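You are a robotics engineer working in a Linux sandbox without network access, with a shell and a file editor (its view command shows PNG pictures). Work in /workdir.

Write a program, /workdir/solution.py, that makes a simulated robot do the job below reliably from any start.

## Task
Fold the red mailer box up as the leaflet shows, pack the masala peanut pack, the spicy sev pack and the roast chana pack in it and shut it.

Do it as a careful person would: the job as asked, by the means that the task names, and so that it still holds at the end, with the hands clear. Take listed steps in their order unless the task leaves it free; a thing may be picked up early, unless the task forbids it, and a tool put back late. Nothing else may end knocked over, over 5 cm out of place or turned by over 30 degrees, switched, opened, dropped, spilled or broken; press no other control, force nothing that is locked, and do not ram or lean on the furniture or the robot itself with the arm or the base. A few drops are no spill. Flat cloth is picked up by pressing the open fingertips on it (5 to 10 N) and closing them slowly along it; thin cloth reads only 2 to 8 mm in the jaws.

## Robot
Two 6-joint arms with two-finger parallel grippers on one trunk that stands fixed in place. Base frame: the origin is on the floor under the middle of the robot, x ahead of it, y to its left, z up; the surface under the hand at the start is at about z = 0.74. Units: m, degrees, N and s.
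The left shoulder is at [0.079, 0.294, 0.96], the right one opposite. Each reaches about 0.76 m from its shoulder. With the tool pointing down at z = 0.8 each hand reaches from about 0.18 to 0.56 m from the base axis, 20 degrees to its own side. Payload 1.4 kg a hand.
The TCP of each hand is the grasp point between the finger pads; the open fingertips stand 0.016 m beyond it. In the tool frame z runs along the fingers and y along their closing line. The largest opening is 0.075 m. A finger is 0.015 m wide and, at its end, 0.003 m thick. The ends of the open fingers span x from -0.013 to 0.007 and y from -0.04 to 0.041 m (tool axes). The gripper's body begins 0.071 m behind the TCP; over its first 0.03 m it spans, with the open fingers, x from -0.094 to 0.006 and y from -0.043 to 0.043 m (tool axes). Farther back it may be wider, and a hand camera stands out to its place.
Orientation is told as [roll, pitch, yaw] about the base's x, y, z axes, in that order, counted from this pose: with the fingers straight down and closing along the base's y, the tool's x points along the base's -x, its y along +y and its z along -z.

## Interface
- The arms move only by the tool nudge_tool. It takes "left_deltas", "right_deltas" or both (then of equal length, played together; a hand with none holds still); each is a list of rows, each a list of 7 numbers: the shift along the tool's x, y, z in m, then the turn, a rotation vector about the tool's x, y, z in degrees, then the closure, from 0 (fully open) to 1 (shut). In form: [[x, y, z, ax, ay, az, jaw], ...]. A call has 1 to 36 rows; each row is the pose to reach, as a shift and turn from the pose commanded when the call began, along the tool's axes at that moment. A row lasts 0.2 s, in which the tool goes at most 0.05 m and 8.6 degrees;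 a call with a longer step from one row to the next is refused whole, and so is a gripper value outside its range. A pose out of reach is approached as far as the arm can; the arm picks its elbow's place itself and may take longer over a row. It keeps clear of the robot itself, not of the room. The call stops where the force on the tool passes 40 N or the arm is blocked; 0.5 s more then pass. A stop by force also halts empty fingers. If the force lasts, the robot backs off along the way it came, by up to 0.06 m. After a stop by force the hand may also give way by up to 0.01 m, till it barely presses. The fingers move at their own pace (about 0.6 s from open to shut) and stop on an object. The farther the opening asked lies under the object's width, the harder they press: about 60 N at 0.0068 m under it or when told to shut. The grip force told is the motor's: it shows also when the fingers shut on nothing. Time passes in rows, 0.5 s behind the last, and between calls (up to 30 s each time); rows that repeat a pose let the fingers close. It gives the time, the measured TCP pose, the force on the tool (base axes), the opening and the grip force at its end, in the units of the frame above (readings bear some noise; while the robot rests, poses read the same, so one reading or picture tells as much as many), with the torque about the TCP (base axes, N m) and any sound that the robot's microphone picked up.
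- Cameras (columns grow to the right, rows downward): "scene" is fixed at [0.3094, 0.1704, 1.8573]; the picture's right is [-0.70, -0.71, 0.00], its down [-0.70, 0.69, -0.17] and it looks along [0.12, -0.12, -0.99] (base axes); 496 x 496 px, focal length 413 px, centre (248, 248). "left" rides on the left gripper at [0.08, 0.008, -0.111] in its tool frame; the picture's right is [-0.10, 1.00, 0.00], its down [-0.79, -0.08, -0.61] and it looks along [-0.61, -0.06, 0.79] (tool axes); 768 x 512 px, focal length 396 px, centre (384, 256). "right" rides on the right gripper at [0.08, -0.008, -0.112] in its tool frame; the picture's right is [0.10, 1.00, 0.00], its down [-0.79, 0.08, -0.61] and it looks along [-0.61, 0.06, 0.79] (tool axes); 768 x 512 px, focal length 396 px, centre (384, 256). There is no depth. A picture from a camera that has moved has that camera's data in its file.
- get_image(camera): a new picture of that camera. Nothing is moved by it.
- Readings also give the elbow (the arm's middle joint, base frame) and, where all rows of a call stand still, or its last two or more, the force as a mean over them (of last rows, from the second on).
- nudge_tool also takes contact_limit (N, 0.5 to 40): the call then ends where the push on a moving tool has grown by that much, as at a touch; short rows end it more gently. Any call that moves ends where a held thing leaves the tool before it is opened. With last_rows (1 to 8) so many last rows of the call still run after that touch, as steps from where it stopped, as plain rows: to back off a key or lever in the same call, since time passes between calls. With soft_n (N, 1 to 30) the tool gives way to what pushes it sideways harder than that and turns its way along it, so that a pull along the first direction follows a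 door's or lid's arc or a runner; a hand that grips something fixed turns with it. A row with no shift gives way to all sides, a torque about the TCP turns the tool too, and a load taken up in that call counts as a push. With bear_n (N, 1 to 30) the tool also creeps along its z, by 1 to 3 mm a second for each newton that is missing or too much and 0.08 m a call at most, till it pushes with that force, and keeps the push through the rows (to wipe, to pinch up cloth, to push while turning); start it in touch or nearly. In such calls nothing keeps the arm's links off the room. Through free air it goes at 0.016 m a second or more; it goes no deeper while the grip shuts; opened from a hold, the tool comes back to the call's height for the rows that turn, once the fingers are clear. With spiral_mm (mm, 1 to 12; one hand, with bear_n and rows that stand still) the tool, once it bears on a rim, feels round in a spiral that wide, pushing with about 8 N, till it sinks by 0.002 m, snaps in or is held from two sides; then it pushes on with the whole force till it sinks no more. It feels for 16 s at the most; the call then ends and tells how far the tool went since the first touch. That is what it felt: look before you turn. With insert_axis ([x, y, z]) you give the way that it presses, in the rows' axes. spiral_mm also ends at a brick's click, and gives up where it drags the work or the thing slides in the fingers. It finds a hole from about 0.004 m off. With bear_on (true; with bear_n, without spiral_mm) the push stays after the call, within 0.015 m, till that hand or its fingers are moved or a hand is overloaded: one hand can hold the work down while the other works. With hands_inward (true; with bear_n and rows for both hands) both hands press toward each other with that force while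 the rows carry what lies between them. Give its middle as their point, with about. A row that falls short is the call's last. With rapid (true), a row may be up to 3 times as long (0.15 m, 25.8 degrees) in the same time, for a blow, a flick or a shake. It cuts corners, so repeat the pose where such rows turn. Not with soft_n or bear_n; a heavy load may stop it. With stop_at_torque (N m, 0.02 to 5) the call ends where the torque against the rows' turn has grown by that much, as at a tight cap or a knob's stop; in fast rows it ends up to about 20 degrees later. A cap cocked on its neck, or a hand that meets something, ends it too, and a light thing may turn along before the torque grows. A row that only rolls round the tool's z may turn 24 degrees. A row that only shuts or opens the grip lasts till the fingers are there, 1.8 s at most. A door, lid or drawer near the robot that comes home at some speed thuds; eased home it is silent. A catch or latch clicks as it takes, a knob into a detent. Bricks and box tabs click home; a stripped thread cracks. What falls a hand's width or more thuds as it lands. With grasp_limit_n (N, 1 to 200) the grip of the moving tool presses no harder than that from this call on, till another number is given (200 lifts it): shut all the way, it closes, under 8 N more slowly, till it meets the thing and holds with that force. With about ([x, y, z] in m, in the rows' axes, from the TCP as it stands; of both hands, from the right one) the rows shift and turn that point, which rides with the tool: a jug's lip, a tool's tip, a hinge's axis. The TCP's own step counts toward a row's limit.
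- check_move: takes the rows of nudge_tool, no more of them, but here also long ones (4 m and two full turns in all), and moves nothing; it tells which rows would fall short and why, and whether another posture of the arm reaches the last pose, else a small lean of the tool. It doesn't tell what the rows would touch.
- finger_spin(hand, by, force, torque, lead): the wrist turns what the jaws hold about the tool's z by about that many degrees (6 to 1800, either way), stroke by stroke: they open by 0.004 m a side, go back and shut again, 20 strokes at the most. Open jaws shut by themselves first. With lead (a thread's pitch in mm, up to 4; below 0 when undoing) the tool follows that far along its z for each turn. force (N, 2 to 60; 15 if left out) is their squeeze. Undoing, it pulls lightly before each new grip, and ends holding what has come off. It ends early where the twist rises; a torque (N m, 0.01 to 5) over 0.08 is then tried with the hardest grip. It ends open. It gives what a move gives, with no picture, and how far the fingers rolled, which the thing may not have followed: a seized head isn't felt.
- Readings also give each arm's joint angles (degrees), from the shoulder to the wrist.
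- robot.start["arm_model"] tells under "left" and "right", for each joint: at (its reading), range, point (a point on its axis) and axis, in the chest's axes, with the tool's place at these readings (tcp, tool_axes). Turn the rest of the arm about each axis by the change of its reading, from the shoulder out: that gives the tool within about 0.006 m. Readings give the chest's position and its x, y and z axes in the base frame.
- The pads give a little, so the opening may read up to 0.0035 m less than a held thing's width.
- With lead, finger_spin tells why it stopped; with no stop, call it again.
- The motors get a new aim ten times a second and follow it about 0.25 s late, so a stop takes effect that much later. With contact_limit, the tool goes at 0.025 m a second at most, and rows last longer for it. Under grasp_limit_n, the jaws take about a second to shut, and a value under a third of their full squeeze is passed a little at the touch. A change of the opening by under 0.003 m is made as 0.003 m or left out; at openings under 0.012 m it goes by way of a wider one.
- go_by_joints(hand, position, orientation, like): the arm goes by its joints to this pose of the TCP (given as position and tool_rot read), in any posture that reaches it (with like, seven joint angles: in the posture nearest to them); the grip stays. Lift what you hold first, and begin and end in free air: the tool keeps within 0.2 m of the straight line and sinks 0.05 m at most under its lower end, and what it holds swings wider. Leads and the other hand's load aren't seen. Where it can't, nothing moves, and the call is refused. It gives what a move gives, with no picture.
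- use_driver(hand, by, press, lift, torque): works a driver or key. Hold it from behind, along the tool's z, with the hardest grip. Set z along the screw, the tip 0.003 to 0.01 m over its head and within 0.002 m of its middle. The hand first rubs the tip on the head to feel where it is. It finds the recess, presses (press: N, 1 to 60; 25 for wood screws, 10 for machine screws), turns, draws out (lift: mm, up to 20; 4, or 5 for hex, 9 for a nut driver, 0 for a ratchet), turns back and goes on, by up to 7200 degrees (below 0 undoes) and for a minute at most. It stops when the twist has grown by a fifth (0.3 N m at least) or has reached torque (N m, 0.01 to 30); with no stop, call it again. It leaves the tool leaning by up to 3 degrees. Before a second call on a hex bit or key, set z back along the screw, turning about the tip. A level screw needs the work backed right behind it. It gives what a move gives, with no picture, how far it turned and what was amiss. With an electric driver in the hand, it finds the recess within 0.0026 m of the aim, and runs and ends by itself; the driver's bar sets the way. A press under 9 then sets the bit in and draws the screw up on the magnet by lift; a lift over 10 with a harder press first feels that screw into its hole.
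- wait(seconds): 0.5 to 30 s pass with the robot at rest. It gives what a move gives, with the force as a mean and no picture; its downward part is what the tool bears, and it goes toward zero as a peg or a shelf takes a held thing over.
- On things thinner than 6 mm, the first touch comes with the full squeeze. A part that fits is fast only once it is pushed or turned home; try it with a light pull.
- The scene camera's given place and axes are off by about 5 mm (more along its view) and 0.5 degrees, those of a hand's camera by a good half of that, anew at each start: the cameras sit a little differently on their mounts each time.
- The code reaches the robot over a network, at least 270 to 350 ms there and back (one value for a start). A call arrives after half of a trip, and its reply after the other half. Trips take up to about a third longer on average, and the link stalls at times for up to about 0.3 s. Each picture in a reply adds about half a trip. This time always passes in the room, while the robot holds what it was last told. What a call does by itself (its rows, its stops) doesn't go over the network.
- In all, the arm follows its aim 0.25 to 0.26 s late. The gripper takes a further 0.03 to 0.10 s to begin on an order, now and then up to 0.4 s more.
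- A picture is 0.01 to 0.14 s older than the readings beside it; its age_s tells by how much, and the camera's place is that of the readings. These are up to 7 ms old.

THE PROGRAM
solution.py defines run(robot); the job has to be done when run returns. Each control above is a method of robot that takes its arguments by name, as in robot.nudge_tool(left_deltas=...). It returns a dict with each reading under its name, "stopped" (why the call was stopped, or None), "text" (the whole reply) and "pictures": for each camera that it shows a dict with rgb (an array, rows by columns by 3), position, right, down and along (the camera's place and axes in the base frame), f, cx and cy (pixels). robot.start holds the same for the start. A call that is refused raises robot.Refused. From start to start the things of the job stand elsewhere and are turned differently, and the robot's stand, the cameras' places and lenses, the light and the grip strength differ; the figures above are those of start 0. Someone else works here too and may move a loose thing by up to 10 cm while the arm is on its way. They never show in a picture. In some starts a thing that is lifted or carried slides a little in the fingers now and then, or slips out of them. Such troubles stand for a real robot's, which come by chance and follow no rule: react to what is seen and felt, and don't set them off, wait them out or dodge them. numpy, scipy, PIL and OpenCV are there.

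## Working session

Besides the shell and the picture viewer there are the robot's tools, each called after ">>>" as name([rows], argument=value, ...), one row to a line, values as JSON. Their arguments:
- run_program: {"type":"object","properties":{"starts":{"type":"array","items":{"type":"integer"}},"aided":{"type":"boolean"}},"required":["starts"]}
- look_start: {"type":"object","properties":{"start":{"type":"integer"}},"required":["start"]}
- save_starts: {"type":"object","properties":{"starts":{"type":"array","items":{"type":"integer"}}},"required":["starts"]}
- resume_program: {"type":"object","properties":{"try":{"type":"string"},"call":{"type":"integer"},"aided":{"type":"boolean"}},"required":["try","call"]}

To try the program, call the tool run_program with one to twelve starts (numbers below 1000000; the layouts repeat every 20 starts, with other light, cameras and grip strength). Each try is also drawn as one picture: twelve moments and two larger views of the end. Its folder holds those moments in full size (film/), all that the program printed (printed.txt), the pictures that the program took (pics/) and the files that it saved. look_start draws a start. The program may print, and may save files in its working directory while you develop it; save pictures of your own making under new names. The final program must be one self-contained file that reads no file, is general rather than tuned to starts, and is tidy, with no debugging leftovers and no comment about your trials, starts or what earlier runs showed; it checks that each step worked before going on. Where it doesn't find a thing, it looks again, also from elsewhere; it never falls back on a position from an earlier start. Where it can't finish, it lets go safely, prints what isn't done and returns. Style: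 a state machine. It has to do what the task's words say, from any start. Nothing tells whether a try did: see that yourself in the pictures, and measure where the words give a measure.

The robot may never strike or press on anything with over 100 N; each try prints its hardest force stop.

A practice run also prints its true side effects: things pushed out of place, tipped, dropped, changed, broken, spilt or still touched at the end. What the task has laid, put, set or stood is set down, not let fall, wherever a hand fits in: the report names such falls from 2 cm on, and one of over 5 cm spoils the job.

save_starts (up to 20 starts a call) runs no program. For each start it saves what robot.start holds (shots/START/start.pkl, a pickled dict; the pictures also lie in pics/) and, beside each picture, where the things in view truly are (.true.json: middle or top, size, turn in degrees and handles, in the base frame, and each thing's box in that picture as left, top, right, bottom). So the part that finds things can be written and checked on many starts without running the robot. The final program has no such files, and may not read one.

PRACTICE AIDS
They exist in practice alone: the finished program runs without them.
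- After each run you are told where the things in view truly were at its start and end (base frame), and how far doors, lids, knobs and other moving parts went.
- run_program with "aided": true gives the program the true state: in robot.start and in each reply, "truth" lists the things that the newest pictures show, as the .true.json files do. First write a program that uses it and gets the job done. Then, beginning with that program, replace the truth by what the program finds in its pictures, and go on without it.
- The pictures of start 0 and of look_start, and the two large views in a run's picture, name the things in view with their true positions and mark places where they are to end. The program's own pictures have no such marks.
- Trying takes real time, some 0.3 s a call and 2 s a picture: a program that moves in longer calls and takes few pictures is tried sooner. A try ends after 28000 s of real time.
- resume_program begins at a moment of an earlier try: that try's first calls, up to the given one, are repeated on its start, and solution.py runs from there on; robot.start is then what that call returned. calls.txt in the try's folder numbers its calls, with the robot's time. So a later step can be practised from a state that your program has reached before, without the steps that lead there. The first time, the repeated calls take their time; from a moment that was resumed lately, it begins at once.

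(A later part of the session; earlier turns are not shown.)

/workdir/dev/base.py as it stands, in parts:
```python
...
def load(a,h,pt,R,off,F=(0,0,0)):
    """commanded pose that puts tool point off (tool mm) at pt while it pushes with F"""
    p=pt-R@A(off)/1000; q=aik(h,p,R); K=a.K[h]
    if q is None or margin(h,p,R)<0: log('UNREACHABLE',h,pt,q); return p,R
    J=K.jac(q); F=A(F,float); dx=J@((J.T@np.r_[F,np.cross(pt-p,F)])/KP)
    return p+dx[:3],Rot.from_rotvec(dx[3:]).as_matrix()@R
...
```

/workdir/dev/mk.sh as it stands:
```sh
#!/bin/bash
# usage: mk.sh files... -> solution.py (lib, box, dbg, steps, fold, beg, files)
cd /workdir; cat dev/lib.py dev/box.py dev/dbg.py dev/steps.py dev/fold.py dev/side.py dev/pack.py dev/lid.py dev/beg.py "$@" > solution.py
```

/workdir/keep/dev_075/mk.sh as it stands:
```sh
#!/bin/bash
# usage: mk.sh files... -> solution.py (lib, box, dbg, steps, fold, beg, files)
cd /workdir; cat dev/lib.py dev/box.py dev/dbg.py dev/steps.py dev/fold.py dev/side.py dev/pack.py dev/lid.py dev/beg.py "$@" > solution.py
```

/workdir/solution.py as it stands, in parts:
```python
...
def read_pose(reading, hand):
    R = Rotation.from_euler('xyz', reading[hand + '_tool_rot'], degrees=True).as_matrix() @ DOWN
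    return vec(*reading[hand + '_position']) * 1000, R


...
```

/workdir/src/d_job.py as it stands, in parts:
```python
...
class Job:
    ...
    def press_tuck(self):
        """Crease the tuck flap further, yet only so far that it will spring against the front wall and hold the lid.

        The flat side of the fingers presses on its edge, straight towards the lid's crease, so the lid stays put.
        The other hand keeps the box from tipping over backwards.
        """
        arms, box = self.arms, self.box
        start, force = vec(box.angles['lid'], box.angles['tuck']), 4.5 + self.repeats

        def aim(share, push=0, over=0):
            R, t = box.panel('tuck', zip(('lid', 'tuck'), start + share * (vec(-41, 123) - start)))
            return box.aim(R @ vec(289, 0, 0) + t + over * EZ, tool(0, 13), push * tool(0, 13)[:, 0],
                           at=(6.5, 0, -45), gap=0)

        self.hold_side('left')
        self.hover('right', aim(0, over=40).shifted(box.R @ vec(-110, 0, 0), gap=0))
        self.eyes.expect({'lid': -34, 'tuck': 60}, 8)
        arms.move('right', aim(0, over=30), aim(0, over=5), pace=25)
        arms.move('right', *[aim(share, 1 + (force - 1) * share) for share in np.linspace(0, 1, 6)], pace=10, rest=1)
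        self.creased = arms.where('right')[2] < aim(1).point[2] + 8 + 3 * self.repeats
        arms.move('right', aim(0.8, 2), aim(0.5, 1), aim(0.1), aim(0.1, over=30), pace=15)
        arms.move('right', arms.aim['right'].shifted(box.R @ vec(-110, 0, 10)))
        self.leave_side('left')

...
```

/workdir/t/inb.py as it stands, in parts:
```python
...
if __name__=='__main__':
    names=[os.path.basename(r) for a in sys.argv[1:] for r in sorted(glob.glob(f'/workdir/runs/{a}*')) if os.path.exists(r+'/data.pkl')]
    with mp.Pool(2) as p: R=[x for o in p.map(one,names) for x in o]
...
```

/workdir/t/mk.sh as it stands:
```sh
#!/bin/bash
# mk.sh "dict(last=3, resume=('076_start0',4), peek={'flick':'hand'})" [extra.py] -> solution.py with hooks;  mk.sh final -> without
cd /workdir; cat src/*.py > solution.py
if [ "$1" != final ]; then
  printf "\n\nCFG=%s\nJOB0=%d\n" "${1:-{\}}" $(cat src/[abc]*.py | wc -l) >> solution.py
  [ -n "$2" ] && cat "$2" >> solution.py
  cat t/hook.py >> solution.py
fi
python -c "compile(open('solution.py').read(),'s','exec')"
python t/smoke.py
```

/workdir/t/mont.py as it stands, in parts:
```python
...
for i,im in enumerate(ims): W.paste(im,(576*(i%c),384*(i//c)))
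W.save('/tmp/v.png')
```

```bash
cd /workdir
t/mk.sh "dict(packs=1,last=11,resume=('127_start87',11),peek={'press_tuck':'scene'})"; sed -i 's/4.5 + self.repeats/6.0 + self.repeats/' solution.py
```

```text
Trouble while trying to crease the tuck flap: the box is not to be made out
smoke ok
```

>>> resume_program(try="127_start87", call=329, aided=true)

```text
start 87: the program ran to its end; ended at 686 s after 22 calls; force stops 0; side effects: none; picture: runs/128_start87/film.png
truly, at the start (base frame, m): red mailer box middle [0.391, 0.178, 0.741], turned -72.0 degrees; masala peanut pack middle [0.331, -0.153, 0.757], turned -117.0 degrees; red mailer box inside top [0.395, 0.18, 0.743], turned -72.0 degrees; spicy sev pack middle [0.401, -0.184, 0.757], turned -114.0 degrees; roast chana pack middle [0.47, -0.215, 0.757], turned -111.0 degrees; pack tray middle [0.401, -0.184, 0.747], turned -114.0 degrees; red mailer box front wall middle [0.306, 0.151, 0.741], turned to 0.0 degrees (shut 90.0, open 0.0); red mailer box right front ear middle [0.343, 0.042, 0.741], turned to -0.0 degrees (shut 90.0, open 0.0); red mailer box right outer wall middle [0.43, 0.059, 0.741], turned to -0.0 degrees (shut 90.0, open 0.0); red mailer box right wall top middle [0.441, 0.024, 0.741], turned to 0.0 degrees (shut 90.0, open 0.0); red mailer box left front ear middle [0.272, 0.261, 0.741], turned to -0.0 degrees (shut 90.0, open 0.0); red mailer box right inner wall middle [0.451, -0.009, 0.741], turned to 0.0 degrees (shut 90.0, open 0.0); red mailer box back wall middle [0.476, 0.206, 0.741], turned to -0.0 degrees (shut 90.0, open 0.0); red mailer box left outer wall middle [0.352, 0.298, 0.741], turned to -0.0 degrees (shut 90.0, open 0.0); red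 mailer box right back ear middle [0.51, 0.096, 0.741], turned to 0.0 degrees (shut 90.0, open 0.0); red mailer box left wall top middle [0.341, 0.333, 0.741], turned to 0.0 degrees (shut 90.0, open 0.0)
truly, at the end (base frame, m): red mailer box middle [0.414, 0.061, 0.741], turned -65.0 degrees; masala peanut pack middle [0.331, -0.153, 0.757], turned -117.0 degrees; red mailer box inside top [0.417, 0.063, 0.743], turned -65.0 degrees; spicy sev pack middle [0.401, -0.184, 0.757], turned -114.0 degrees; roast chana pack middle [0.47, -0.215, 0.757], turned -111.0 degrees; pack tray middle [0.401, -0.184, 0.747], turned -114.0 degrees; red mailer box right wall top middle [0.452, -0.021, 0.807], turned to 80.4 degrees (shut 90.0, open 0.0); red mailer box left lid wing middle [0.444, 0.165, 0.865], turned to 91.6 degrees (shut 90.0, open 0.0); red mailer box right outer wall middle [0.453, -0.024, 0.774], turned to 89.6 degrees (shut 90.0, open 0.0); red mailer box right inner wall middle [0.45, -0.017, 0.776], turned to 98.9 degrees (shut 90.0, open 0.0); red mailer box right lid wing middle [0.513, 0.017, 0.865], turned to 90.6 degrees (shut 90.0, open 0.0); red mailer box front wall middle [0.362, 0.037, 0.774], turned to 89.4 degrees (shut 90.0, open 0.0); red mailer box left wall top middle [0.375, 0.143, 0.807], turned to 82.1 degrees (shut 90.0, open 0.0); red mailer box left outer wall middle [0.374, 0.146, 0.774], turned to 89.6 degrees (shut 90.0, open 0.0); red mailer box left inner wall middle [0.377, 0.139, 0.775], turned to 97.2 degrees (shut 90.0, open 0.0); red mailer box tuck flap middle [0.514, 0.108, 0.918], turned to 65.7 degrees (shut 90.0, open 0.0)
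truly, parts that move: red mailer box front wall turns from 90 (shut) to 0 (open) degrees: 0 at the start, -0.2 to 161 on the way, 89.4 at the end; red mailer box right front ear turns from 90 (shut) to 0 (open) degrees: -0 at the start, -77.2 to 168.5 on the way, 89.5 at the end; red mailer box right outer wall turns from 90 (shut) to 0 (open) degrees: -0 at the start, -0 to 90.4 on the way, 89.6 at the end; red mailer box right wall top turns from 90 (shut) to 0 (open) degrees: 0 at the start, 0 to 98.4 on the way, 80.4 at the end; red mailer box left front ear turns from 90 (shut) to 0 (open) degrees: -0 at the start, -77.2 to 164.4 on the way, 89.5 at the end; red mailer box right inner wall turns from 90 (shut) to 0 (open) degrees: 0 at the start, 0 to 108.3 on the way, 98.9 at the end; red mailer box back wall turns from 90 (shut) to 0 (open) degrees: -0 at the start, -0 to 160.5 on the way, 90.6 at the end; red mailer box left outer wall turns from 90 (shut) to 0 (open) degrees: -0 at the start, -0 to 90.4 on the way, 89.6 at the end
```

```bash
cd /workdir; sed 's/  */ /g; s/\[ /[/g' runs/128_start87/log.txt | sed -E 's/ (front|back|L[fbot][a-z]*|R[fbot][a-z]*|Li|Ri)-?[0-9]+//g' | cut -c1-150
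```

```text
== 11 crease the tuck flap #329 t648 real871
s #330 hover:141/hold_side:607 l at[5 137 129] e[0 2 -1] w24
L #332 confirm:137/hover:142 sl 0.81 [410 66 26] d[0.8 -2.6 0.6](80)
m #333 hold_side:608/press_tuck:712 l at[5 89 59] e[0 1 3] w11
m #334 hold_side:611/press_tuck:712 l at[6 94 57] e[1 1 -3] w11
m #335 hold_side:611/press_tuck:712 l at[5 94 55] e[0 0 -2] w12
s #336 hover:141/press_tuck:713 r at[-8 -2 254] e[-1 -2 1] w0
L #338 confirm:137/hover:142 sr 0.92 [414 61 25] d[1.2 -0.9 0.1](80)
m #339 press_tuck:715 r at[102 0 224] e[0 0 6] w0
 SEE #340 press_tuck:715 [413. 62. 25. 0.] tuck49 Lw92 lid-33 Rw91 roas[-65 -275 17]44
m #341 press_tuck:716 r at[69 2 162] e[0 2 3] w0
 SEE #342 press_tuck:716 [413. 62. 25. 0.] tuck120 lid-43 Lw92 Rw91 spic[-115 -218 17]41 roas[-65 -275 17]44
m #343 press_tuck:718 r at[96 2 235] e[-1 2 -6] w0
 SEE #344 press_tuck:718 [413. 62. 25. 0.] tuck66 Lw92 lid-39 Rw91 roas[-65 -275 17]44
m #345 press_tuck:719 r at[-11 0 249] e[2 0 -2] w0
 SEE #346 press_tuck:719 [413. 62. 25. 0.] Lw92 tuck66 lid-39 Rw91 spic[-115 -218 17]41 roas[-65 -275 17]44
m #347 leave_side:616/press_tuck:720 l at[0 166 122] e[-3 0 -3] w11
s #348 park:127/inspect:130 l at[139 351 206] e[0 -2 1] w75
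s #348 park:127/inspect:130 r at[-191 -214 205] e[3 0 0] w75
L #351 inspect:134 slr 0.97 [414 60 26] d[0. -1.2 0.5] lid-39 tuck66(80)
== 12 pack the masala peanut pack #351 t684 real921
STOP
t684 real921 calls351 off [-0.4 -0.1 0.1 0.8 -1.2 1.4] [0.4 -0.4 0.3 -1.2 1.4 2.7]
```

```bash
cd /workdir; sed -i 's/4.5 + self.repeats/5 + self.repeats/' src/d_job.py; t/mk.sh final; awk 'length>120' solution.py | wc -l; wc -l solution.py; grep -n "is_in_box" solution.py; cp solution.py keep/final_129.py; cp -r src keep/src_129; sed -n '/def press_tuck/,/# ---- packing/p' solution.py
```

```text
smoke ok
0
1914 solution.py
    def press_tuck(self):
        """Crease the tuck flap further, yet only so far that it will spring against the front wall and hold the lid.

        The flat side of the fingers presses on its edge, straight towards the lid's crease, so the lid stays put.
        The other hand keeps the box from tipping over backwards.
        """
        arms, box = self.arms, self.box
        start, force = vec(box.angles['lid'], box.angles['tuck']), 5 + self.repeats

        def aim(share, push=0, over=0):
            R, t = box.panel('tuck', zip(('lid', 'tuck'), start + share * (vec(-41, 123) - start)))
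            return box.aim(R @ vec(289, 0, 0) + t + over * EZ, tool(0, 13), push * tool(0, 13)[:, 0],
                           at=(6.5, 0, -45), gap=0)

        self.hold_side('left')
        self.hover('right', aim(0, over=40).shifted(box.R @ vec(-110, 0, 0), gap=0))
        self.eyes.expect({'lid': -34, 'tuck': 60}, 8)
        arms.move('right', aim(0, over=30), aim(0, over=5), pace=25)
        arms.move('right', *[aim(share, 1 + (force - 1) * share) for share in np.linspace(0, 1, 6)], pace=10, rest=1)
        self.creased = arms.where('right')[2] < aim(1).point[2] + 8 + 3 * self.repeats
        arms.move('right', aim(0.8, 2), aim(0.5, 1), aim(0.1), aim(0.1, over=30), pace=15)
        arms.move('right', arms.aim['right'].shifted(box.R @ vec(-110, 0, 10)))
        self.leave_side('left')

    # ---- packing
```

>>> run_program(starts=[88,89,90,91,92,93])

```text
start 88: the program ran to its end; ended at 992 s after 517 calls; force stops 0; side effects: none; picture: runs/129_start88/film.png
truly, at the start (base frame, m): red mailer box middle [0.362, 0.206, 0.741], turned -72.0 degrees; masala peanut pack middle [0.357, -0.185, 0.757], turned -97.0 degrees; red mailer box inside top [0.365, 0.207, 0.743], turned -72.0 degrees; spicy sev pack middle [0.433, -0.19, 0.757], turned -94.0 degrees; roast chana pack middle [0.509, -0.195, 0.757], turned -91.0 degrees; red mailer box right front ear middle [0.314, 0.069, 0.741], turned to -0.0 degrees (shut 90.0, open 0.0); red mailer box front wall middle [0.277, 0.178, 0.741], turned to 0.0 degrees (shut 90.0, open 0.0); red mailer box right outer wall middle [0.401, 0.086, 0.741], turned to -0.0 degrees (shut 90.0, open 0.0); red mailer box right wall top middle [0.412, 0.052, 0.741], turned to 0.0 degrees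 (shut 90.0, open 0.0); red mailer box right inner wall middle [0.423, 0.018, 0.741], turned to 0.0 degrees (shut 90.0, open 0.0); red mailer box right back ear middle [0.481, 0.124, 0.741], turned to 0.0 degrees (shut 90.0, open 0.0); red mailer box back wall middle [0.446, 0.233, 0.741], turned to -0.0 degrees (shut 90.0, open 0.0); red mailer box left front ear middle [0.242, 0.288, 0.741], turned to -0.0 degrees (shut 90.0, open 0.0); red mailer box left outer wall middle [0.322, 0.325, 0.741], turned to -0.0 degrees (shut 90.0, open 0.0); red mailer box left wall top middle [0.311, 0.359, 0.741], turned to 0.0 degrees (shut 90.0, open 0.0); red mailer box left back ear middle [0.409, 0.342, 0.741], turned to 0.0 degrees (shut 90.0, open 0.0)
truly, at the end (base frame, m): red mailer box middle [0.427, 0.064, 0.741], turned -64.0 degrees; pack tray middle [0.434, -0.19, 0.747], turned -94.0 degrees; red mailer box right wall top middle [0.467, -0.017, 0.807], turned to 80.7 degrees (shut 90.0, open 0.0); red mailer box right outer wall middle [0.468, -0.02, 0.774], turned to 89.6 degrees (shut 90.0, open 0.0); red mailer box right inner wall middle [0.465, -0.014, 0.776], turned to 98.5 degrees (shut 90.0, open 0.0); red mailer box front wall middle [0.376, 0.038, 0.774], turned to 89.2 degrees (shut 90.0, open 0.0); red mailer box tuck flap middle [0.379, 0.04, 0.773], turned to 88.4 degrees (shut 90.0, open 0.0); red mailer box lid middle [0.427, 0.064, 0.804], turned to 91.2 degrees (shut 90.0, open 0.0); red mailer box left wall top middle [0.387, 0.145, 0.807], turned to 81.4 degrees (shut 90.0, open 0.0); red mailer box left outer wall middle [0.385, 0.148, 0.774], turned to 89.6 degrees (shut 90.0, open 0.0); red mailer box left inner wall middle [0.389, 0.141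, 0.776], turned to 97.9 degrees (shut 90.0, open 0.0); red mailer box left lid wing middle [0.392, 0.137, 0.78], turned to 92.6 degrees (shut 90.0, open 0.0); red mailer box back wall middle [0.477, 0.089, 0.774], turned to 91.1 degrees (shut 90.0, open 0.0)
truly, parts that move: red mailer box right front ear turns from 90 (shut) to 0 (open) degrees: -0 at the start, -39 to 165 on the way, 89.5 at the end; red mailer box front wall turns from 90 (shut) to 0 (open) degrees: 0 at the start, -0.2 to 150.2 on the way, 89.2 at the end; red mailer box right outer wall turns from 90 (shut) to 0 (open) degrees: -0 at the start, -0 to 90.4 on the way, 89.6 at the end; red mailer box right wall top turns from 90 (shut) to 0 (open) degrees: 0 at the start, 0 to 98.2 on the way, 80.7 at the end; red mailer box right inner wall turns from 90 (shut) to 0 (open) degrees: 0 at the start, 0 to 109.2 on the way, 98.5 at the end; red mailer box right back ear turns from 90 (shut) to 0 (open) degrees: 0 at the start, -70.2 to 172 on the way, 89.5 at the end; red mailer box back wall turns from 90 (shut) to 0 (open) degrees: -0 at the start, -0 to 158.6 on the way, 91.1 at the end; red mailer box left front ear turns from 90 (shut) to 0 (open) degrees: -0 at the start, -39 to 165.3 on the way, 89.5 at the end
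Trouble while trying to pack the spicy sev pack: the fingers do not get down beside the spicy sev pack
The box is folded, packed and shut.

start 89: the program ran to its end; ended at 952 s after 503 calls; force stops 0; side effects: none; picture: runs/129_start89/film.png
truly, at the start (base frame, m): red mailer box middle [0.394, 0.195, 0.741], turned -77.0 degrees; masala peanut pack middle [0.349, -0.173, 0.757], turned -79.0 degrees; red mailer box inside top [0.398, 0.196, 0.743], turned -77.0 degrees; spicy sev pack middle [0.422, -0.155, 0.757], turned -76.0 degrees; roast chana pack middle [0.496, -0.136, 0.757], turned -73.0 degrees; red mailer box front wall middle [0.307, 0.176, 0.741], turned to 0.0 degrees (shut 90.0, open 0.0); pack tray middle [0.422, -0.155, 0.747], turned -76.0 degrees; red mailer box left front ear middle [0.283, 0.288, 0.741], turned to -0.0 degrees (shut 90.0, open 0.0); red mailer box left outer wall middle [0.366, 0.318, 0.741], turned to -0.0 degrees (shut 90.0, open 0.0); red mailer box right front ear middle [0.334, 0.064, 0.741], turned to -0.0 degrees (shut 90.0, open 0.0); red mailer box back wall middle [0.481, 0.215, 0.741], turned to -0.0 degrees (shut 90.0, open 0.0); red mailer box right outer wall middle [0.422, 0.072, 0.741], turned to -0.0 degrees (shut 90.0, open 0.0); red mailer box left wall top middle [0.358, 0.353, 0.741], turned to 0.0 degrees (shut 90.0, open 0.0); red mailer box left back ear middle [0.454, 0.327, 0.741], turned to 0.0 degrees (shut 90.0, open 0.0); red mailer box right wall top middle [0.43, 0.037, 0.741], turned to 0.0 degrees (shut 90.0, open 0.0); red mailer box right back ear middle [0.505, 0.102, 0.741], turned to 0.0 degrees (shut 90.0, open 0.0)
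truly, at the end (base frame, m): red mailer box middle [0.417, 0.074, 0.741], turned -64.0 degrees; pack tray middle [0.422, -0.155, 0.747], turned -76.0 degrees; red mailer box right wall top middle [0.457, -0.007, 0.807], turned to 80.6 degrees (shut 90.0, open 0.0); red mailer box right outer wall middle [0.458, -0.01, 0.774], turned to 89.6 degrees (shut 90.0, open 0.0); red mailer box right inner wall middle [0.455, -0.004, 0.776], turned to 98.7 degrees (shut 90.0, open 0.0); red mailer box front wall middle [0.366, 0.049, 0.774], turned to 89.3 degrees (shut 90.0, open 0.0); red mailer box tuck flap middle [0.368, 0.05, 0.773], turned to 88.4 degrees (shut 90.0, open 0.0); red mailer box left wall top middle [0.377, 0.155, 0.807], turned to 81.9 degrees (shut 90.0, open 0.0); red mailer box lid middle [0.417, 0.074, 0.804], turned to 91.2 degrees (shut 90.0, open 0.0); red mailer box left outer wall middle [0.376, 0.158, 0.774], turned to 89.6 degrees (shut 90.0, open 0.0); red mailer box left inner wall middle [0.379, 0.152, 0.775], turned to 97.4 degrees (shut 90.0, open 0.0); red mailer box left lid wing middle [0.382, 0.147, 0.78], turned to 91.8 degrees (shut 90.0, open 0.0); red mailer box back wall middle [0.467, 0.099, 0.774], turned to 91.1 degrees (shut 90.0, open 0.0)
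truly, parts that move: red mailer box front wall turns from 90 (shut) to 0 (open) degrees: 0 at the start, 0 to 150.7 on the way, 89.3 at the end; red mailer box left front ear turns from 90 (shut) to 0 (open) degrees: -0 at the start, -40.5 to 165 on the way, 89.5 at the end; red mailer box left outer wall turns from 90 (shut) to 0 (open) degrees: -0 at the start, -0 to 90.4 on the way, 89.6 at the end; red mailer box right front ear turns from 90 (shut) to 0 (open) degrees: -0 at the start, -40.5 to 165.6 on the way, 89.5 at the end; red mailer box back wall turns from 90 (shut) to 0 (open) degrees: -0 at the start, -0 to 160.2 on the way, 91.1 at the end; red mailer box right outer wall turns from 90 (shut) to 0 (open) degrees: -0 at the start, -0 to 90.4 on the way, 89.6 at the end; red mailer box left wall top turns from 90 (shut) to 0 (open) degrees: 0 at the start, 0 to 97.5 on the way, 81.9 at the end; red mailer box left back ear turns from 90 (shut) to 0 (open) degrees: 0 at the start, -74 to 168.2 on the way, 89.5 at the end
The box is folded, packed and shut.

start 90: the program ran to its end; ended at 970 s after 510 calls; force stops 0; side effects: none; picture: runs/129_start90/film.png
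truly, at the start (base frame, m): red mailer box middle [0.404, 0.214, 0.741], turned -123.0 degrees; masala peanut pack middle [0.332, -0.206, 0.757], turned -82.0 degrees; red mailer box inside top [0.407, 0.212, 0.743], turned -123.0 degrees; spicy sev pack middle [0.407, -0.191, 0.757], turned -79.0 degrees; roast chana pack middle [0.481, -0.176, 0.757], turned -76.0 degrees; red mailer box right outer wall middle [0.335, 0.108, 0.741], turned to -0.0 degrees (shut 90.0, open 0.0); red mailer box right wall top middle [0.315, 0.078, 0.741], turned to 0.0 degrees (shut 90.0, open 0.0); red mailer box right front ear middle [0.267, 0.166, 0.741], turned to -0.0 degrees (shut 90.0, open 0.0); red mailer box right inner wall middle [0.296, 0.049, 0.741], turned to 0.0 degrees (shut 90.0, open 0.0); red mailer box right back ear middle [0.414, 0.07, 0.741], turned to 0.0 degrees (shut 90.0, open 0.0); red mailer box front wall middle [0.329, 0.262, 0.741], turned to 0.0 degrees (shut 90.0, open 0.0); red mailer box back wall middle [0.478, 0.165, 0.741], turned to -0.0 degrees (shut 90.0, open 0.0); red mailer box right lid wing middle [0.493, 0.028, 0.741], turned to 0.0 degrees (shut 90.0, open 0.0); red mailer box lid middle [0.551, 0.117, 0.741], turned to -0.0 degrees (shut 90.0, open 0.0); red mailer box left front ear middle [0.393, 0.358, 0.741], turned to -0.0 degrees (shut 90.0, open 0.0); red mailer box left outer wall middle [0.473, 0.319, 0.741], turned to -0.0 degrees (shut 90.0, open 0.0)
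truly, at the end (base frame, m): red mailer box middle [0.416, 0.06, 0.741], turned -64.0 degrees; pack tray middle [0.407, -0.191, 0.747], turned -79.0 degrees; red mailer box right wall top middle [0.456, -0.021, 0.807], turned to 81.3 degrees (shut 90.0, open 0.0); red mailer box right outer wall middle [0.457, -0.024, 0.774], turned to 89.6 degrees (shut 90.0, open 0.0); red mailer box right inner wall middle [0.454, -0.017, 0.776], turned to 98.0 degrees (shut 90.0, open 0.0); red mailer box right lid wing middle [0.452, -0.011, 0.78], turned to 94.9 degrees (shut 90.0, open 0.0); red mailer box front wall middle [0.365, 0.035, 0.774], turned to 89.2 degrees (shut 90.0, open 0.0); red mailer box tuck flap middle [0.367, 0.037, 0.773], turned to 88.4 degrees (shut 90.0, open 0.0); red mailer box left wall top middle [0.376, 0.141, 0.807], turned to 81.4 degrees (shut 90.0, open 0.0); red mailer box lid middle [0.416, 0.06, 0.804], turned to 91.2 degrees (shut 90.0, open 0.0); red mailer box left outer wall middle [0.375, 0.144, 0.774], turned to 89.6 degrees (shut 90.0, open 0.0); red mailer box left inner wall middle [0.378, 0.138, 0.776], turned to 97.9 degrees (shut 90.0, open 0.0); red mailer box left lid wing middle [0.382, 0.133, 0.78], turned to 95.3 degrees (shut 90.0, open 0.0); red mailer box back wall middle [0.466, 0.085, 0.774], turned to 91.1 degrees (shut 90.0, open 0.0)
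truly, parts that move: red mailer box right outer wall turns from 90 (shut) to 0 (open) degrees: -0 at the start, -0 to 90.4 on the way, 89.6 at the end; red mailer box right wall top turns from 90 (shut) to 0 (open) degrees: 0 at the start, 0 to 98.5 on the way, 81.3 at the end; red mailer box right front ear turns from 90 (shut) to 0 (open) degrees: -0 at the start, -76.7 to 165.6 on the way, 89.5 at the end; red mailer box right inner wall turns from 90 (shut) to 0 (open) degrees: 0 at the start, 0 to 107 on the way, 98 at the end; red mailer box right back ear turns from 90 (shut) to 0 (open) degrees: 0 at the start, -70 to 166.4 on the way, 89.5 at the end; red mailer box front wall turns from 90 (shut) to 0 (open) degrees: 0 at the start, 0 to 160.9 on the way, 89.2 at the end; red mailer box back wall turns from 90 (shut) to 0 (open) degrees: -0 at the start, -0 to 158.5 on the way, 91.1 at the end; red mailer box right lid wing turns from 90 (shut) to 0 (open) degrees: 0 at the start, 0 to 167.1 on the way, 94.9 at the end
The box is folded, packed and shut.

start 91: the program ran to its end; ended at 993 s after 522 calls; force stops 0; side effects: none; picture: runs/129_start91/film.png
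truly, at the start (base frame, m): red mailer box middle [0.419, 0.224, 0.741], turned -64.0 degrees; masala peanut pack middle [0.362, -0.146, 0.757], turned -105.0 degrees; red mailer box inside top [0.423, 0.225, 0.743], turned -64.0 degrees; spicy sev pack middle [0.436, -0.162, 0.757], turned -102.0 degrees; roast chana pack middle [0.51, -0.178, 0.757], turned -99.0 degrees; red mailer box front wall middle [0.34, 0.185, 0.741], turned to 0.0 degrees (shut 90.0, open 0.0); red mailer box left front ear middle [0.29, 0.288, 0.741], turned to -0.0 degrees (shut 90.0, open 0.0); red mailer box right front ear middle [0.391, 0.082, 0.741], turned to -0.0 degrees (shut 90.0, open 0.0); red mailer box left outer wall middle [0.364, 0.337, 0.741], turned to -0.0 degrees (shut 90.0, open 0.0); red mailer box right outer wall middle [0.475, 0.111, 0.741], turned to -0.0 degrees (shut 90.0, open 0.0); red mailer box left wall top middle [0.348, 0.369, 0.741], turned to 0.0 degrees (shut 90.0, open 0.0); red mailer box right wall top middle [0.491, 0.078, 0.741], turned to 0.0 degrees (shut 90.0, open 0.0); red mailer box left inner wall middle [0.332, 0.401, 0.741], turned to 0.0 degrees (shut 90.0, open 0.0); red mailer box back wall middle [0.499, 0.263, 0.741], turned to -0.0 degrees (shut 90.0, open 0.0); red mailer box left back ear middle [0.447, 0.366, 0.741], turned to 0.0 degrees (shut 90.0, open 0.0); red mailer box right inner wall middle [0.506, 0.047, 0.741], turned to 0.0 degrees (shut 90.0, open 0.0)
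truly, at the end (base frame, m): red mailer box middle [0.409, 0.067, 0.741], turned -64.0 degrees; pack tray middle [0.436, -0.162, 0.747], turned -102.0 degrees; red mailer box right wall top middle [0.449, -0.014, 0.807], turned to 81.2 degrees (shut 90.0, open 0.0); red mailer box right outer wall middle [0.45, -0.017, 0.774], turned to 89.6 degrees (shut 90.0, open 0.0); red mailer box right inner wall middle [0.447, -0.011, 0.776], turned to 98.1 degrees (shut 90.0, open 0.0); red mailer box front wall middle [0.358, 0.042, 0.774], turned to 89.2 degrees (shut 90.0, open 0.0); red mailer box tuck flap middle [0.361, 0.043, 0.773], turned to 88.4 degrees (shut 90.0, open 0.0); red mailer box left wall top middle [0.369, 0.148, 0.807], turned to 82.9 degrees (shut 90.0, open 0.0); red mailer box lid middle [0.409, 0.067, 0.804], turned to 91.2 degrees (shut 90.0, open 0.0); red mailer box left outer wall middle [0.368, 0.151, 0.774], turned to 89.6 degrees (shut 90.0, open 0.0); red mailer box left inner wall middle [0.371, 0.145, 0.775], turned to 96.4 degrees (shut 90.0, open 0.0); red mailer box left lid wing middle [0.375, 0.139, 0.78], turned to 95.1 degrees (shut 90.0, open 0.0); red mailer box back wall middle [0.459, 0.092, 0.774], turned to 91.1 degrees (shut 90.0, open 0.0)
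truly, parts that move: red mailer box front wall turns from 90 (shut) to 0 (open) degrees: 0 at the start, 0 to 152.7 on the way, 89.2 at the end; red mailer box left front ear turns from 90 (shut) to 0 (open) degrees: -0 at the start, -47.4 to 161.4 on the way, 89.5 at the end; red mailer box right front ear turns from 90 (shut) to 0 (open) degrees: -0 at the start, -47.4 to 165.8 on the way, 89.5 at the end; red mailer box left outer wall turns from 90 (shut) to 0 (open) degrees: -0 at the start, -0 to 90.4 on the way, 89.6 at the end; red mailer box right outer wall turns from 90 (shut) to 0 (open) degrees: -0 at the start, -0 to 90.4 on the way, 89.6 at the end; red mailer box left wall top turns from 90 (shut) to 0 (open) degrees: 0 at the start, -0.1 to 98.5 on the way, 82.9 at the end; red mailer box right wall top turns from 90 (shut) to 0 (open) degrees: 0 at the start, 0 to 98.3 on the way, 81.2 at the end; red mailer box left inner wall turns from 90 (shut) to 0 (open) degrees: 0 at the start, 0 to 107.6 on the way, 96.4 at the end
The box is folded, packed and shut.

start 92: the program ran to its end; ended at 1109 s after 567 calls; force stops 1, the hardest at 41 N; side effects: none; picture: runs/129_start92/film.png
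truly, at the start (base frame, m): red mailer box middle [0.399, 0.177, 0.741], turned -77.0 degrees; masala peanut pack middle [0.327, -0.138, 0.757], turned -100.0 degrees; red mailer box inside top [0.403, 0.178, 0.743], turned -77.0 degrees; spicy sev pack middle [0.403, -0.147, 0.757], turned -97.0 degrees; roast chana pack middle [0.478, -0.157, 0.757], turned -94.0 degrees; pack tray middle [0.403, -0.147, 0.747], turned -97.0 degrees; red mailer box right inner wall middle [0.445, -0.015, 0.741], turned to 0.0 degrees (shut 90.0, open 0.0); red mailer box right wall top middle [0.436, 0.019, 0.741], turned to 0.0 degrees (shut 90.0, open 0.0); red mailer box front wall middle [0.313, 0.156, 0.741], turned to 0.0 degrees (shut 90.0, open 0.0); red mailer box right front ear middle [0.34, 0.045, 0.741], turned to -0.0 degrees (shut 90.0, open 0.0); red mailer box right outer wall middle [0.428, 0.054, 0.741], turned to -0.0 degrees (shut 90.0, open 0.0); red mailer box left front ear middle [0.287, 0.268, 0.741], turned to -0.0 degrees (shut 90.0, open 0.0); red mailer box right back ear middle [0.511, 0.085, 0.741], turned to 0.0 degrees (shut 90.0, open 0.0); red mailer box left outer wall middle [0.37, 0.299, 0.741], turned to -0.0 degrees (shut 90.0, open 0.0); red mailer box back wall middle [0.486, 0.198, 0.741], turned to -0.0 degrees (shut 90.0, open 0.0); red mailer box left wall top middle [0.362, 0.334, 0.741], turned to 0.0 degrees (shut 90.0, open 0.0)
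truly, at the end (base frame, m): red mailer box middle [0.406, 0.07, 0.741], turned -64.0 degrees; pack tray middle [0.403, -0.147, 0.747], turned -97.0 degrees; red mailer box right wall top middle [0.445, -0.011, 0.807], turned to 81.1 degrees (shut 90.0, open 0.0); red mailer box right outer wall middle [0.446, -0.014, 0.774], turned to 89.6 degrees (shut 90.0, open 0.0); red mailer box right inner wall middle [0.443, -0.008, 0.776], turned to 98.2 degrees (shut 90.0, open 0.0); red mailer box front wall middle [0.354, 0.045, 0.774], turned to 89.2 degrees (shut 90.0, open 0.0); red mailer box tuck flap middle [0.357, 0.047, 0.773], turned to 88.4 degrees (shut 90.0, open 0.0); red mailer box left wall top middle [0.366, 0.151, 0.807], turned to 83.4 degrees (shut 90.0, open 0.0); red mailer box lid middle [0.406, 0.07, 0.804], turned to 91.2 degrees (shut 90.0, open 0.0); red mailer box left outer wall middle [0.365, 0.154, 0.774], turned to 89.6 degrees (shut 90.0, open 0.0); red mailer box left inner wall middle [0.368, 0.148, 0.775], turned to 96.0 degrees (shut 90.0, open 0.0); red mailer box back wall middle [0.456, 0.094, 0.774], turned to 91.1 degrees (shut 90.0, open 0.0)
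truly, parts that move: red mailer box right inner wall turns from 90 (shut) to 0 (open) degrees: 0 at the start, 0 to 107.2 on the way, 98.2 at the end; red mailer box right wall top turns from 90 (shut) to 0 (open) degrees: 0 at the start, 0 to 98.5 on the way, 81.1 at the end; red mailer box front wall turns from 90 (shut) to 0 (open) degrees: 0 at the start, 0 to 161.1 on the way, 89.2 at the end; red mailer box right front ear turns from 90 (shut) to 0 (open) degrees: -0 at the start, -77.2 to 166.4 on the way, 89.5 at the end; red mailer box right outer wall turns from 90 (shut) to 0 (open) degrees: -0 at the start, -0 to 90.4 on the way, 89.6 at the end; red mailer box left front ear turns from 90 (shut) to 0 (open) degrees: -0 at the start, -77.2 to 170.2 on the way, 89.5 at the end; red mailer box right back ear turns from 90 (shut) to 0 (open) degrees: 0 at the start, -78.9 to 168.4 on the way, 89.5 at the end; red mailer box left outer wall turns from 90 (shut) to 0 (open) degrees: -0 at the start, -0 to 90.4 on the way, 89.6 at the end
Trouble while trying to fold the front wall: stopped in row 12 (right hand): the force on the tool passed its limit at 41 N (the readings are from after the stop); the commanded pose is now the measured one
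The box is folded, packed and shut.

start 93: the program ran to its end; ended at 920 s after 475 calls; force stops 0; side effects: none; picture: runs/129_start93/film.png
truly, at the start (base frame, m): red mailer box middle [0.375, 0.12, 0.741], turned -86.0 degrees; masala peanut pack middle [0.376, -0.196, 0.757], turned -81.0 degrees; red mailer box inside top [0.379, 0.12, 0.743], turned -86.0 degrees; spicy sev pack middle [0.45, -0.18, 0.757], turned -78.0 degrees; roast chana pack middle [0.525, -0.164, 0.757], turned -75.0 degrees; red mailer box front wall middle [0.286, 0.113, 0.741], turned to 0.0 degrees (shut 90.0, open 0.0); red mailer box left front ear middle [0.278, 0.228, 0.741], turned to -0.0 degrees (shut 90.0, open 0.0); red mailer box right front ear middle [0.296, -0.002, 0.741], turned to -0.0 degrees (shut 90.0, open 0.0); red mailer box left outer wall middle [0.365, 0.245, 0.741], turned to -0.0 degrees (shut 90.0, open 0.0); red mailer box right outer wall middle [0.384, -0.006, 0.741], turned to -0.0 degrees (shut 90.0, open 0.0); red mailer box back wall middle [0.463, 0.127, 0.741], turned to -0.0 degrees (shut 90.0, open 0.0); red mailer box left wall top middle [0.362, 0.281, 0.741], turned to 0.0 degrees (shut 90.0, open 0.0); red mailer box left back ear middle [0.453, 0.241, 0.741], turned to 0.0 degrees (shut 90.0, open 0.0); red mailer box right wall top middle [0.387, -0.042, 0.741], turned to 0.0 degrees (shut 90.0, open 0.0); red mailer box left inner wall middle [0.359, 0.316, 0.741], turned to 0.0 degrees (shut 90.0, open 0.0); red mailer box right back ear middle [0.471, 0.012, 0.741], turned to 0.0 degrees (shut 90.0, open 0.0)
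truly, at the end (base frame, m): red mailer box middle [0.405, 0.069, 0.741], turned -64.0 degrees; pack tray middle [0.45, -0.18, 0.747], turned -78.0 degrees; red mailer box right wall top middle [0.445, -0.012, 0.807], turned to 81.1 degrees (shut 90.0, open 0.0); red mailer box right outer wall middle [0.447, -0.015, 0.774], turned to 89.6 degrees (shut 90.0, open 0.0); red mailer box right inner wall middle [0.443, -0.008, 0.776], turned to 98.2 degrees (shut 90.0, open 0.0); red mailer box right lid wing middle [0.442, -0.003, 0.78], turned to 93.7 degrees (shut 90.0, open 0.0); red mailer box front wall middle [0.354, 0.043, 0.774], turned to 89.2 degrees (shut 90.0, open 0.0); red mailer box tuck flap middle [0.357, 0.045, 0.773], turned to 88.4 degrees (shut 90.0, open 0.0); red mailer box left wall top middle [0.365, 0.15, 0.807], turned to 82.2 degrees (shut 90.0, open 0.0); red mailer box lid middle [0.405, 0.069, 0.804], turned to 91.2 degrees (shut 90.0, open 0.0); red mailer box left outer wall middle [0.363, 0.153, 0.774], turned to 89.6 degrees (shut 90.0, open 0.0); red mailer box left inner wall middle [0.366, 0.146, 0.775], turned to 97.1 degrees (shut 90.0, open 0.0); red mailer box back wall middle [0.455, 0.094, 0.774], turned to 91.2 degrees (shut 90.0, open 0.0)
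truly, parts that move: red mailer box front wall turns from 90 (shut) to 0 (open) degrees: 0 at the start, 0 to 161.1 on the way, 89.2 at the end; red mailer box left front ear turns from 90 (shut) to 0 (open) degrees: -0 at the start, -77.5 to 166.3 on the way, 89.5 at the end; red mailer box right front ear turns from 90 (shut) to 0 (open) degrees: -0 at the start, -77.5 to 169.2 on the way, 89.5 at the end; red mailer box left outer wall turns from 90 (shut) to 0 (open) degrees: -0 at the start, -0 to 90.4 on the way, 89.6 at the end; red mailer box right outer wall turns from 90 (shut) to 0 (open) degrees: -0 at the start, -0 to 90.4 on the way, 89.6 at the end; red mailer box back wall turns from 90 (shut) to 0 (open) degrees: -0 at the start, -0 to 159.7 on the way, 91.2 at the end; red mailer box left wall top turns from 90 (shut) to 0 (open) degrees: 0 at the start, 0 to 97.2 on the way, 82.2 at the end; red mailer box left back ear turns from 90 (shut) to 0 (open) degrees: 0 at the start, -40.4 to 164.8 on the way, 89.5 at the end
The box is folded, packed and shut.
```

```bash
cd /workdir; cmp solution.py keep/final_129.py && echo same; cat > t/lastview.py <<'EOF'
"""lastview.py RUN..: the last scene picture with the lid open, and the last one of all, cropped round the box"""
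import sys,glob,json,numpy as np,cv2
cols=[]
for run in sorted(r for a in sys.argv[1:] for r in glob.glob(f'/workdir/runs/{a}*')):
    F=sorted(glob.glob(run+'/pics/*_scene.png'),key=lambda f:int(f.split('/')[-1].split('_')[0])); ims=[]
    def crop(f):
        J=json.load(open(f[:-3]+'json')); d=(np.array([.42,.065,.78])-J['position']); z=d@J['along']
        u,v=int(J['cx']+J['f']*(d@J['right'])/z),int(J['cy']+J['f']*(d@J['down'])/z)
        return cv2.imread(f)[v-48:v+48,u-48:u+48]
    def green(im): b,g,r=im[26:70,26:70].astype(int).transpose(2,0,1); return ((g-np.maximum(r,b))>0.3*g+5).sum()
    opened=[c for c in map(crop,F[-14:]) if green(c)>40]
    col=np.vstack([cv2.resize(c,(288,288),interpolation=cv2.INTER_CUBIC) for c in (opened[-1],crop(F[-1]))])
    cv2.putText(col,run.split('/')[-1],(4,14),0,.5,(255,0,0),1); cols.append(col)
cv2.imwrite('/tmp/v.png',np.hstack(cols))
EOF
python t/lastview.py 129
```

```text
same
```

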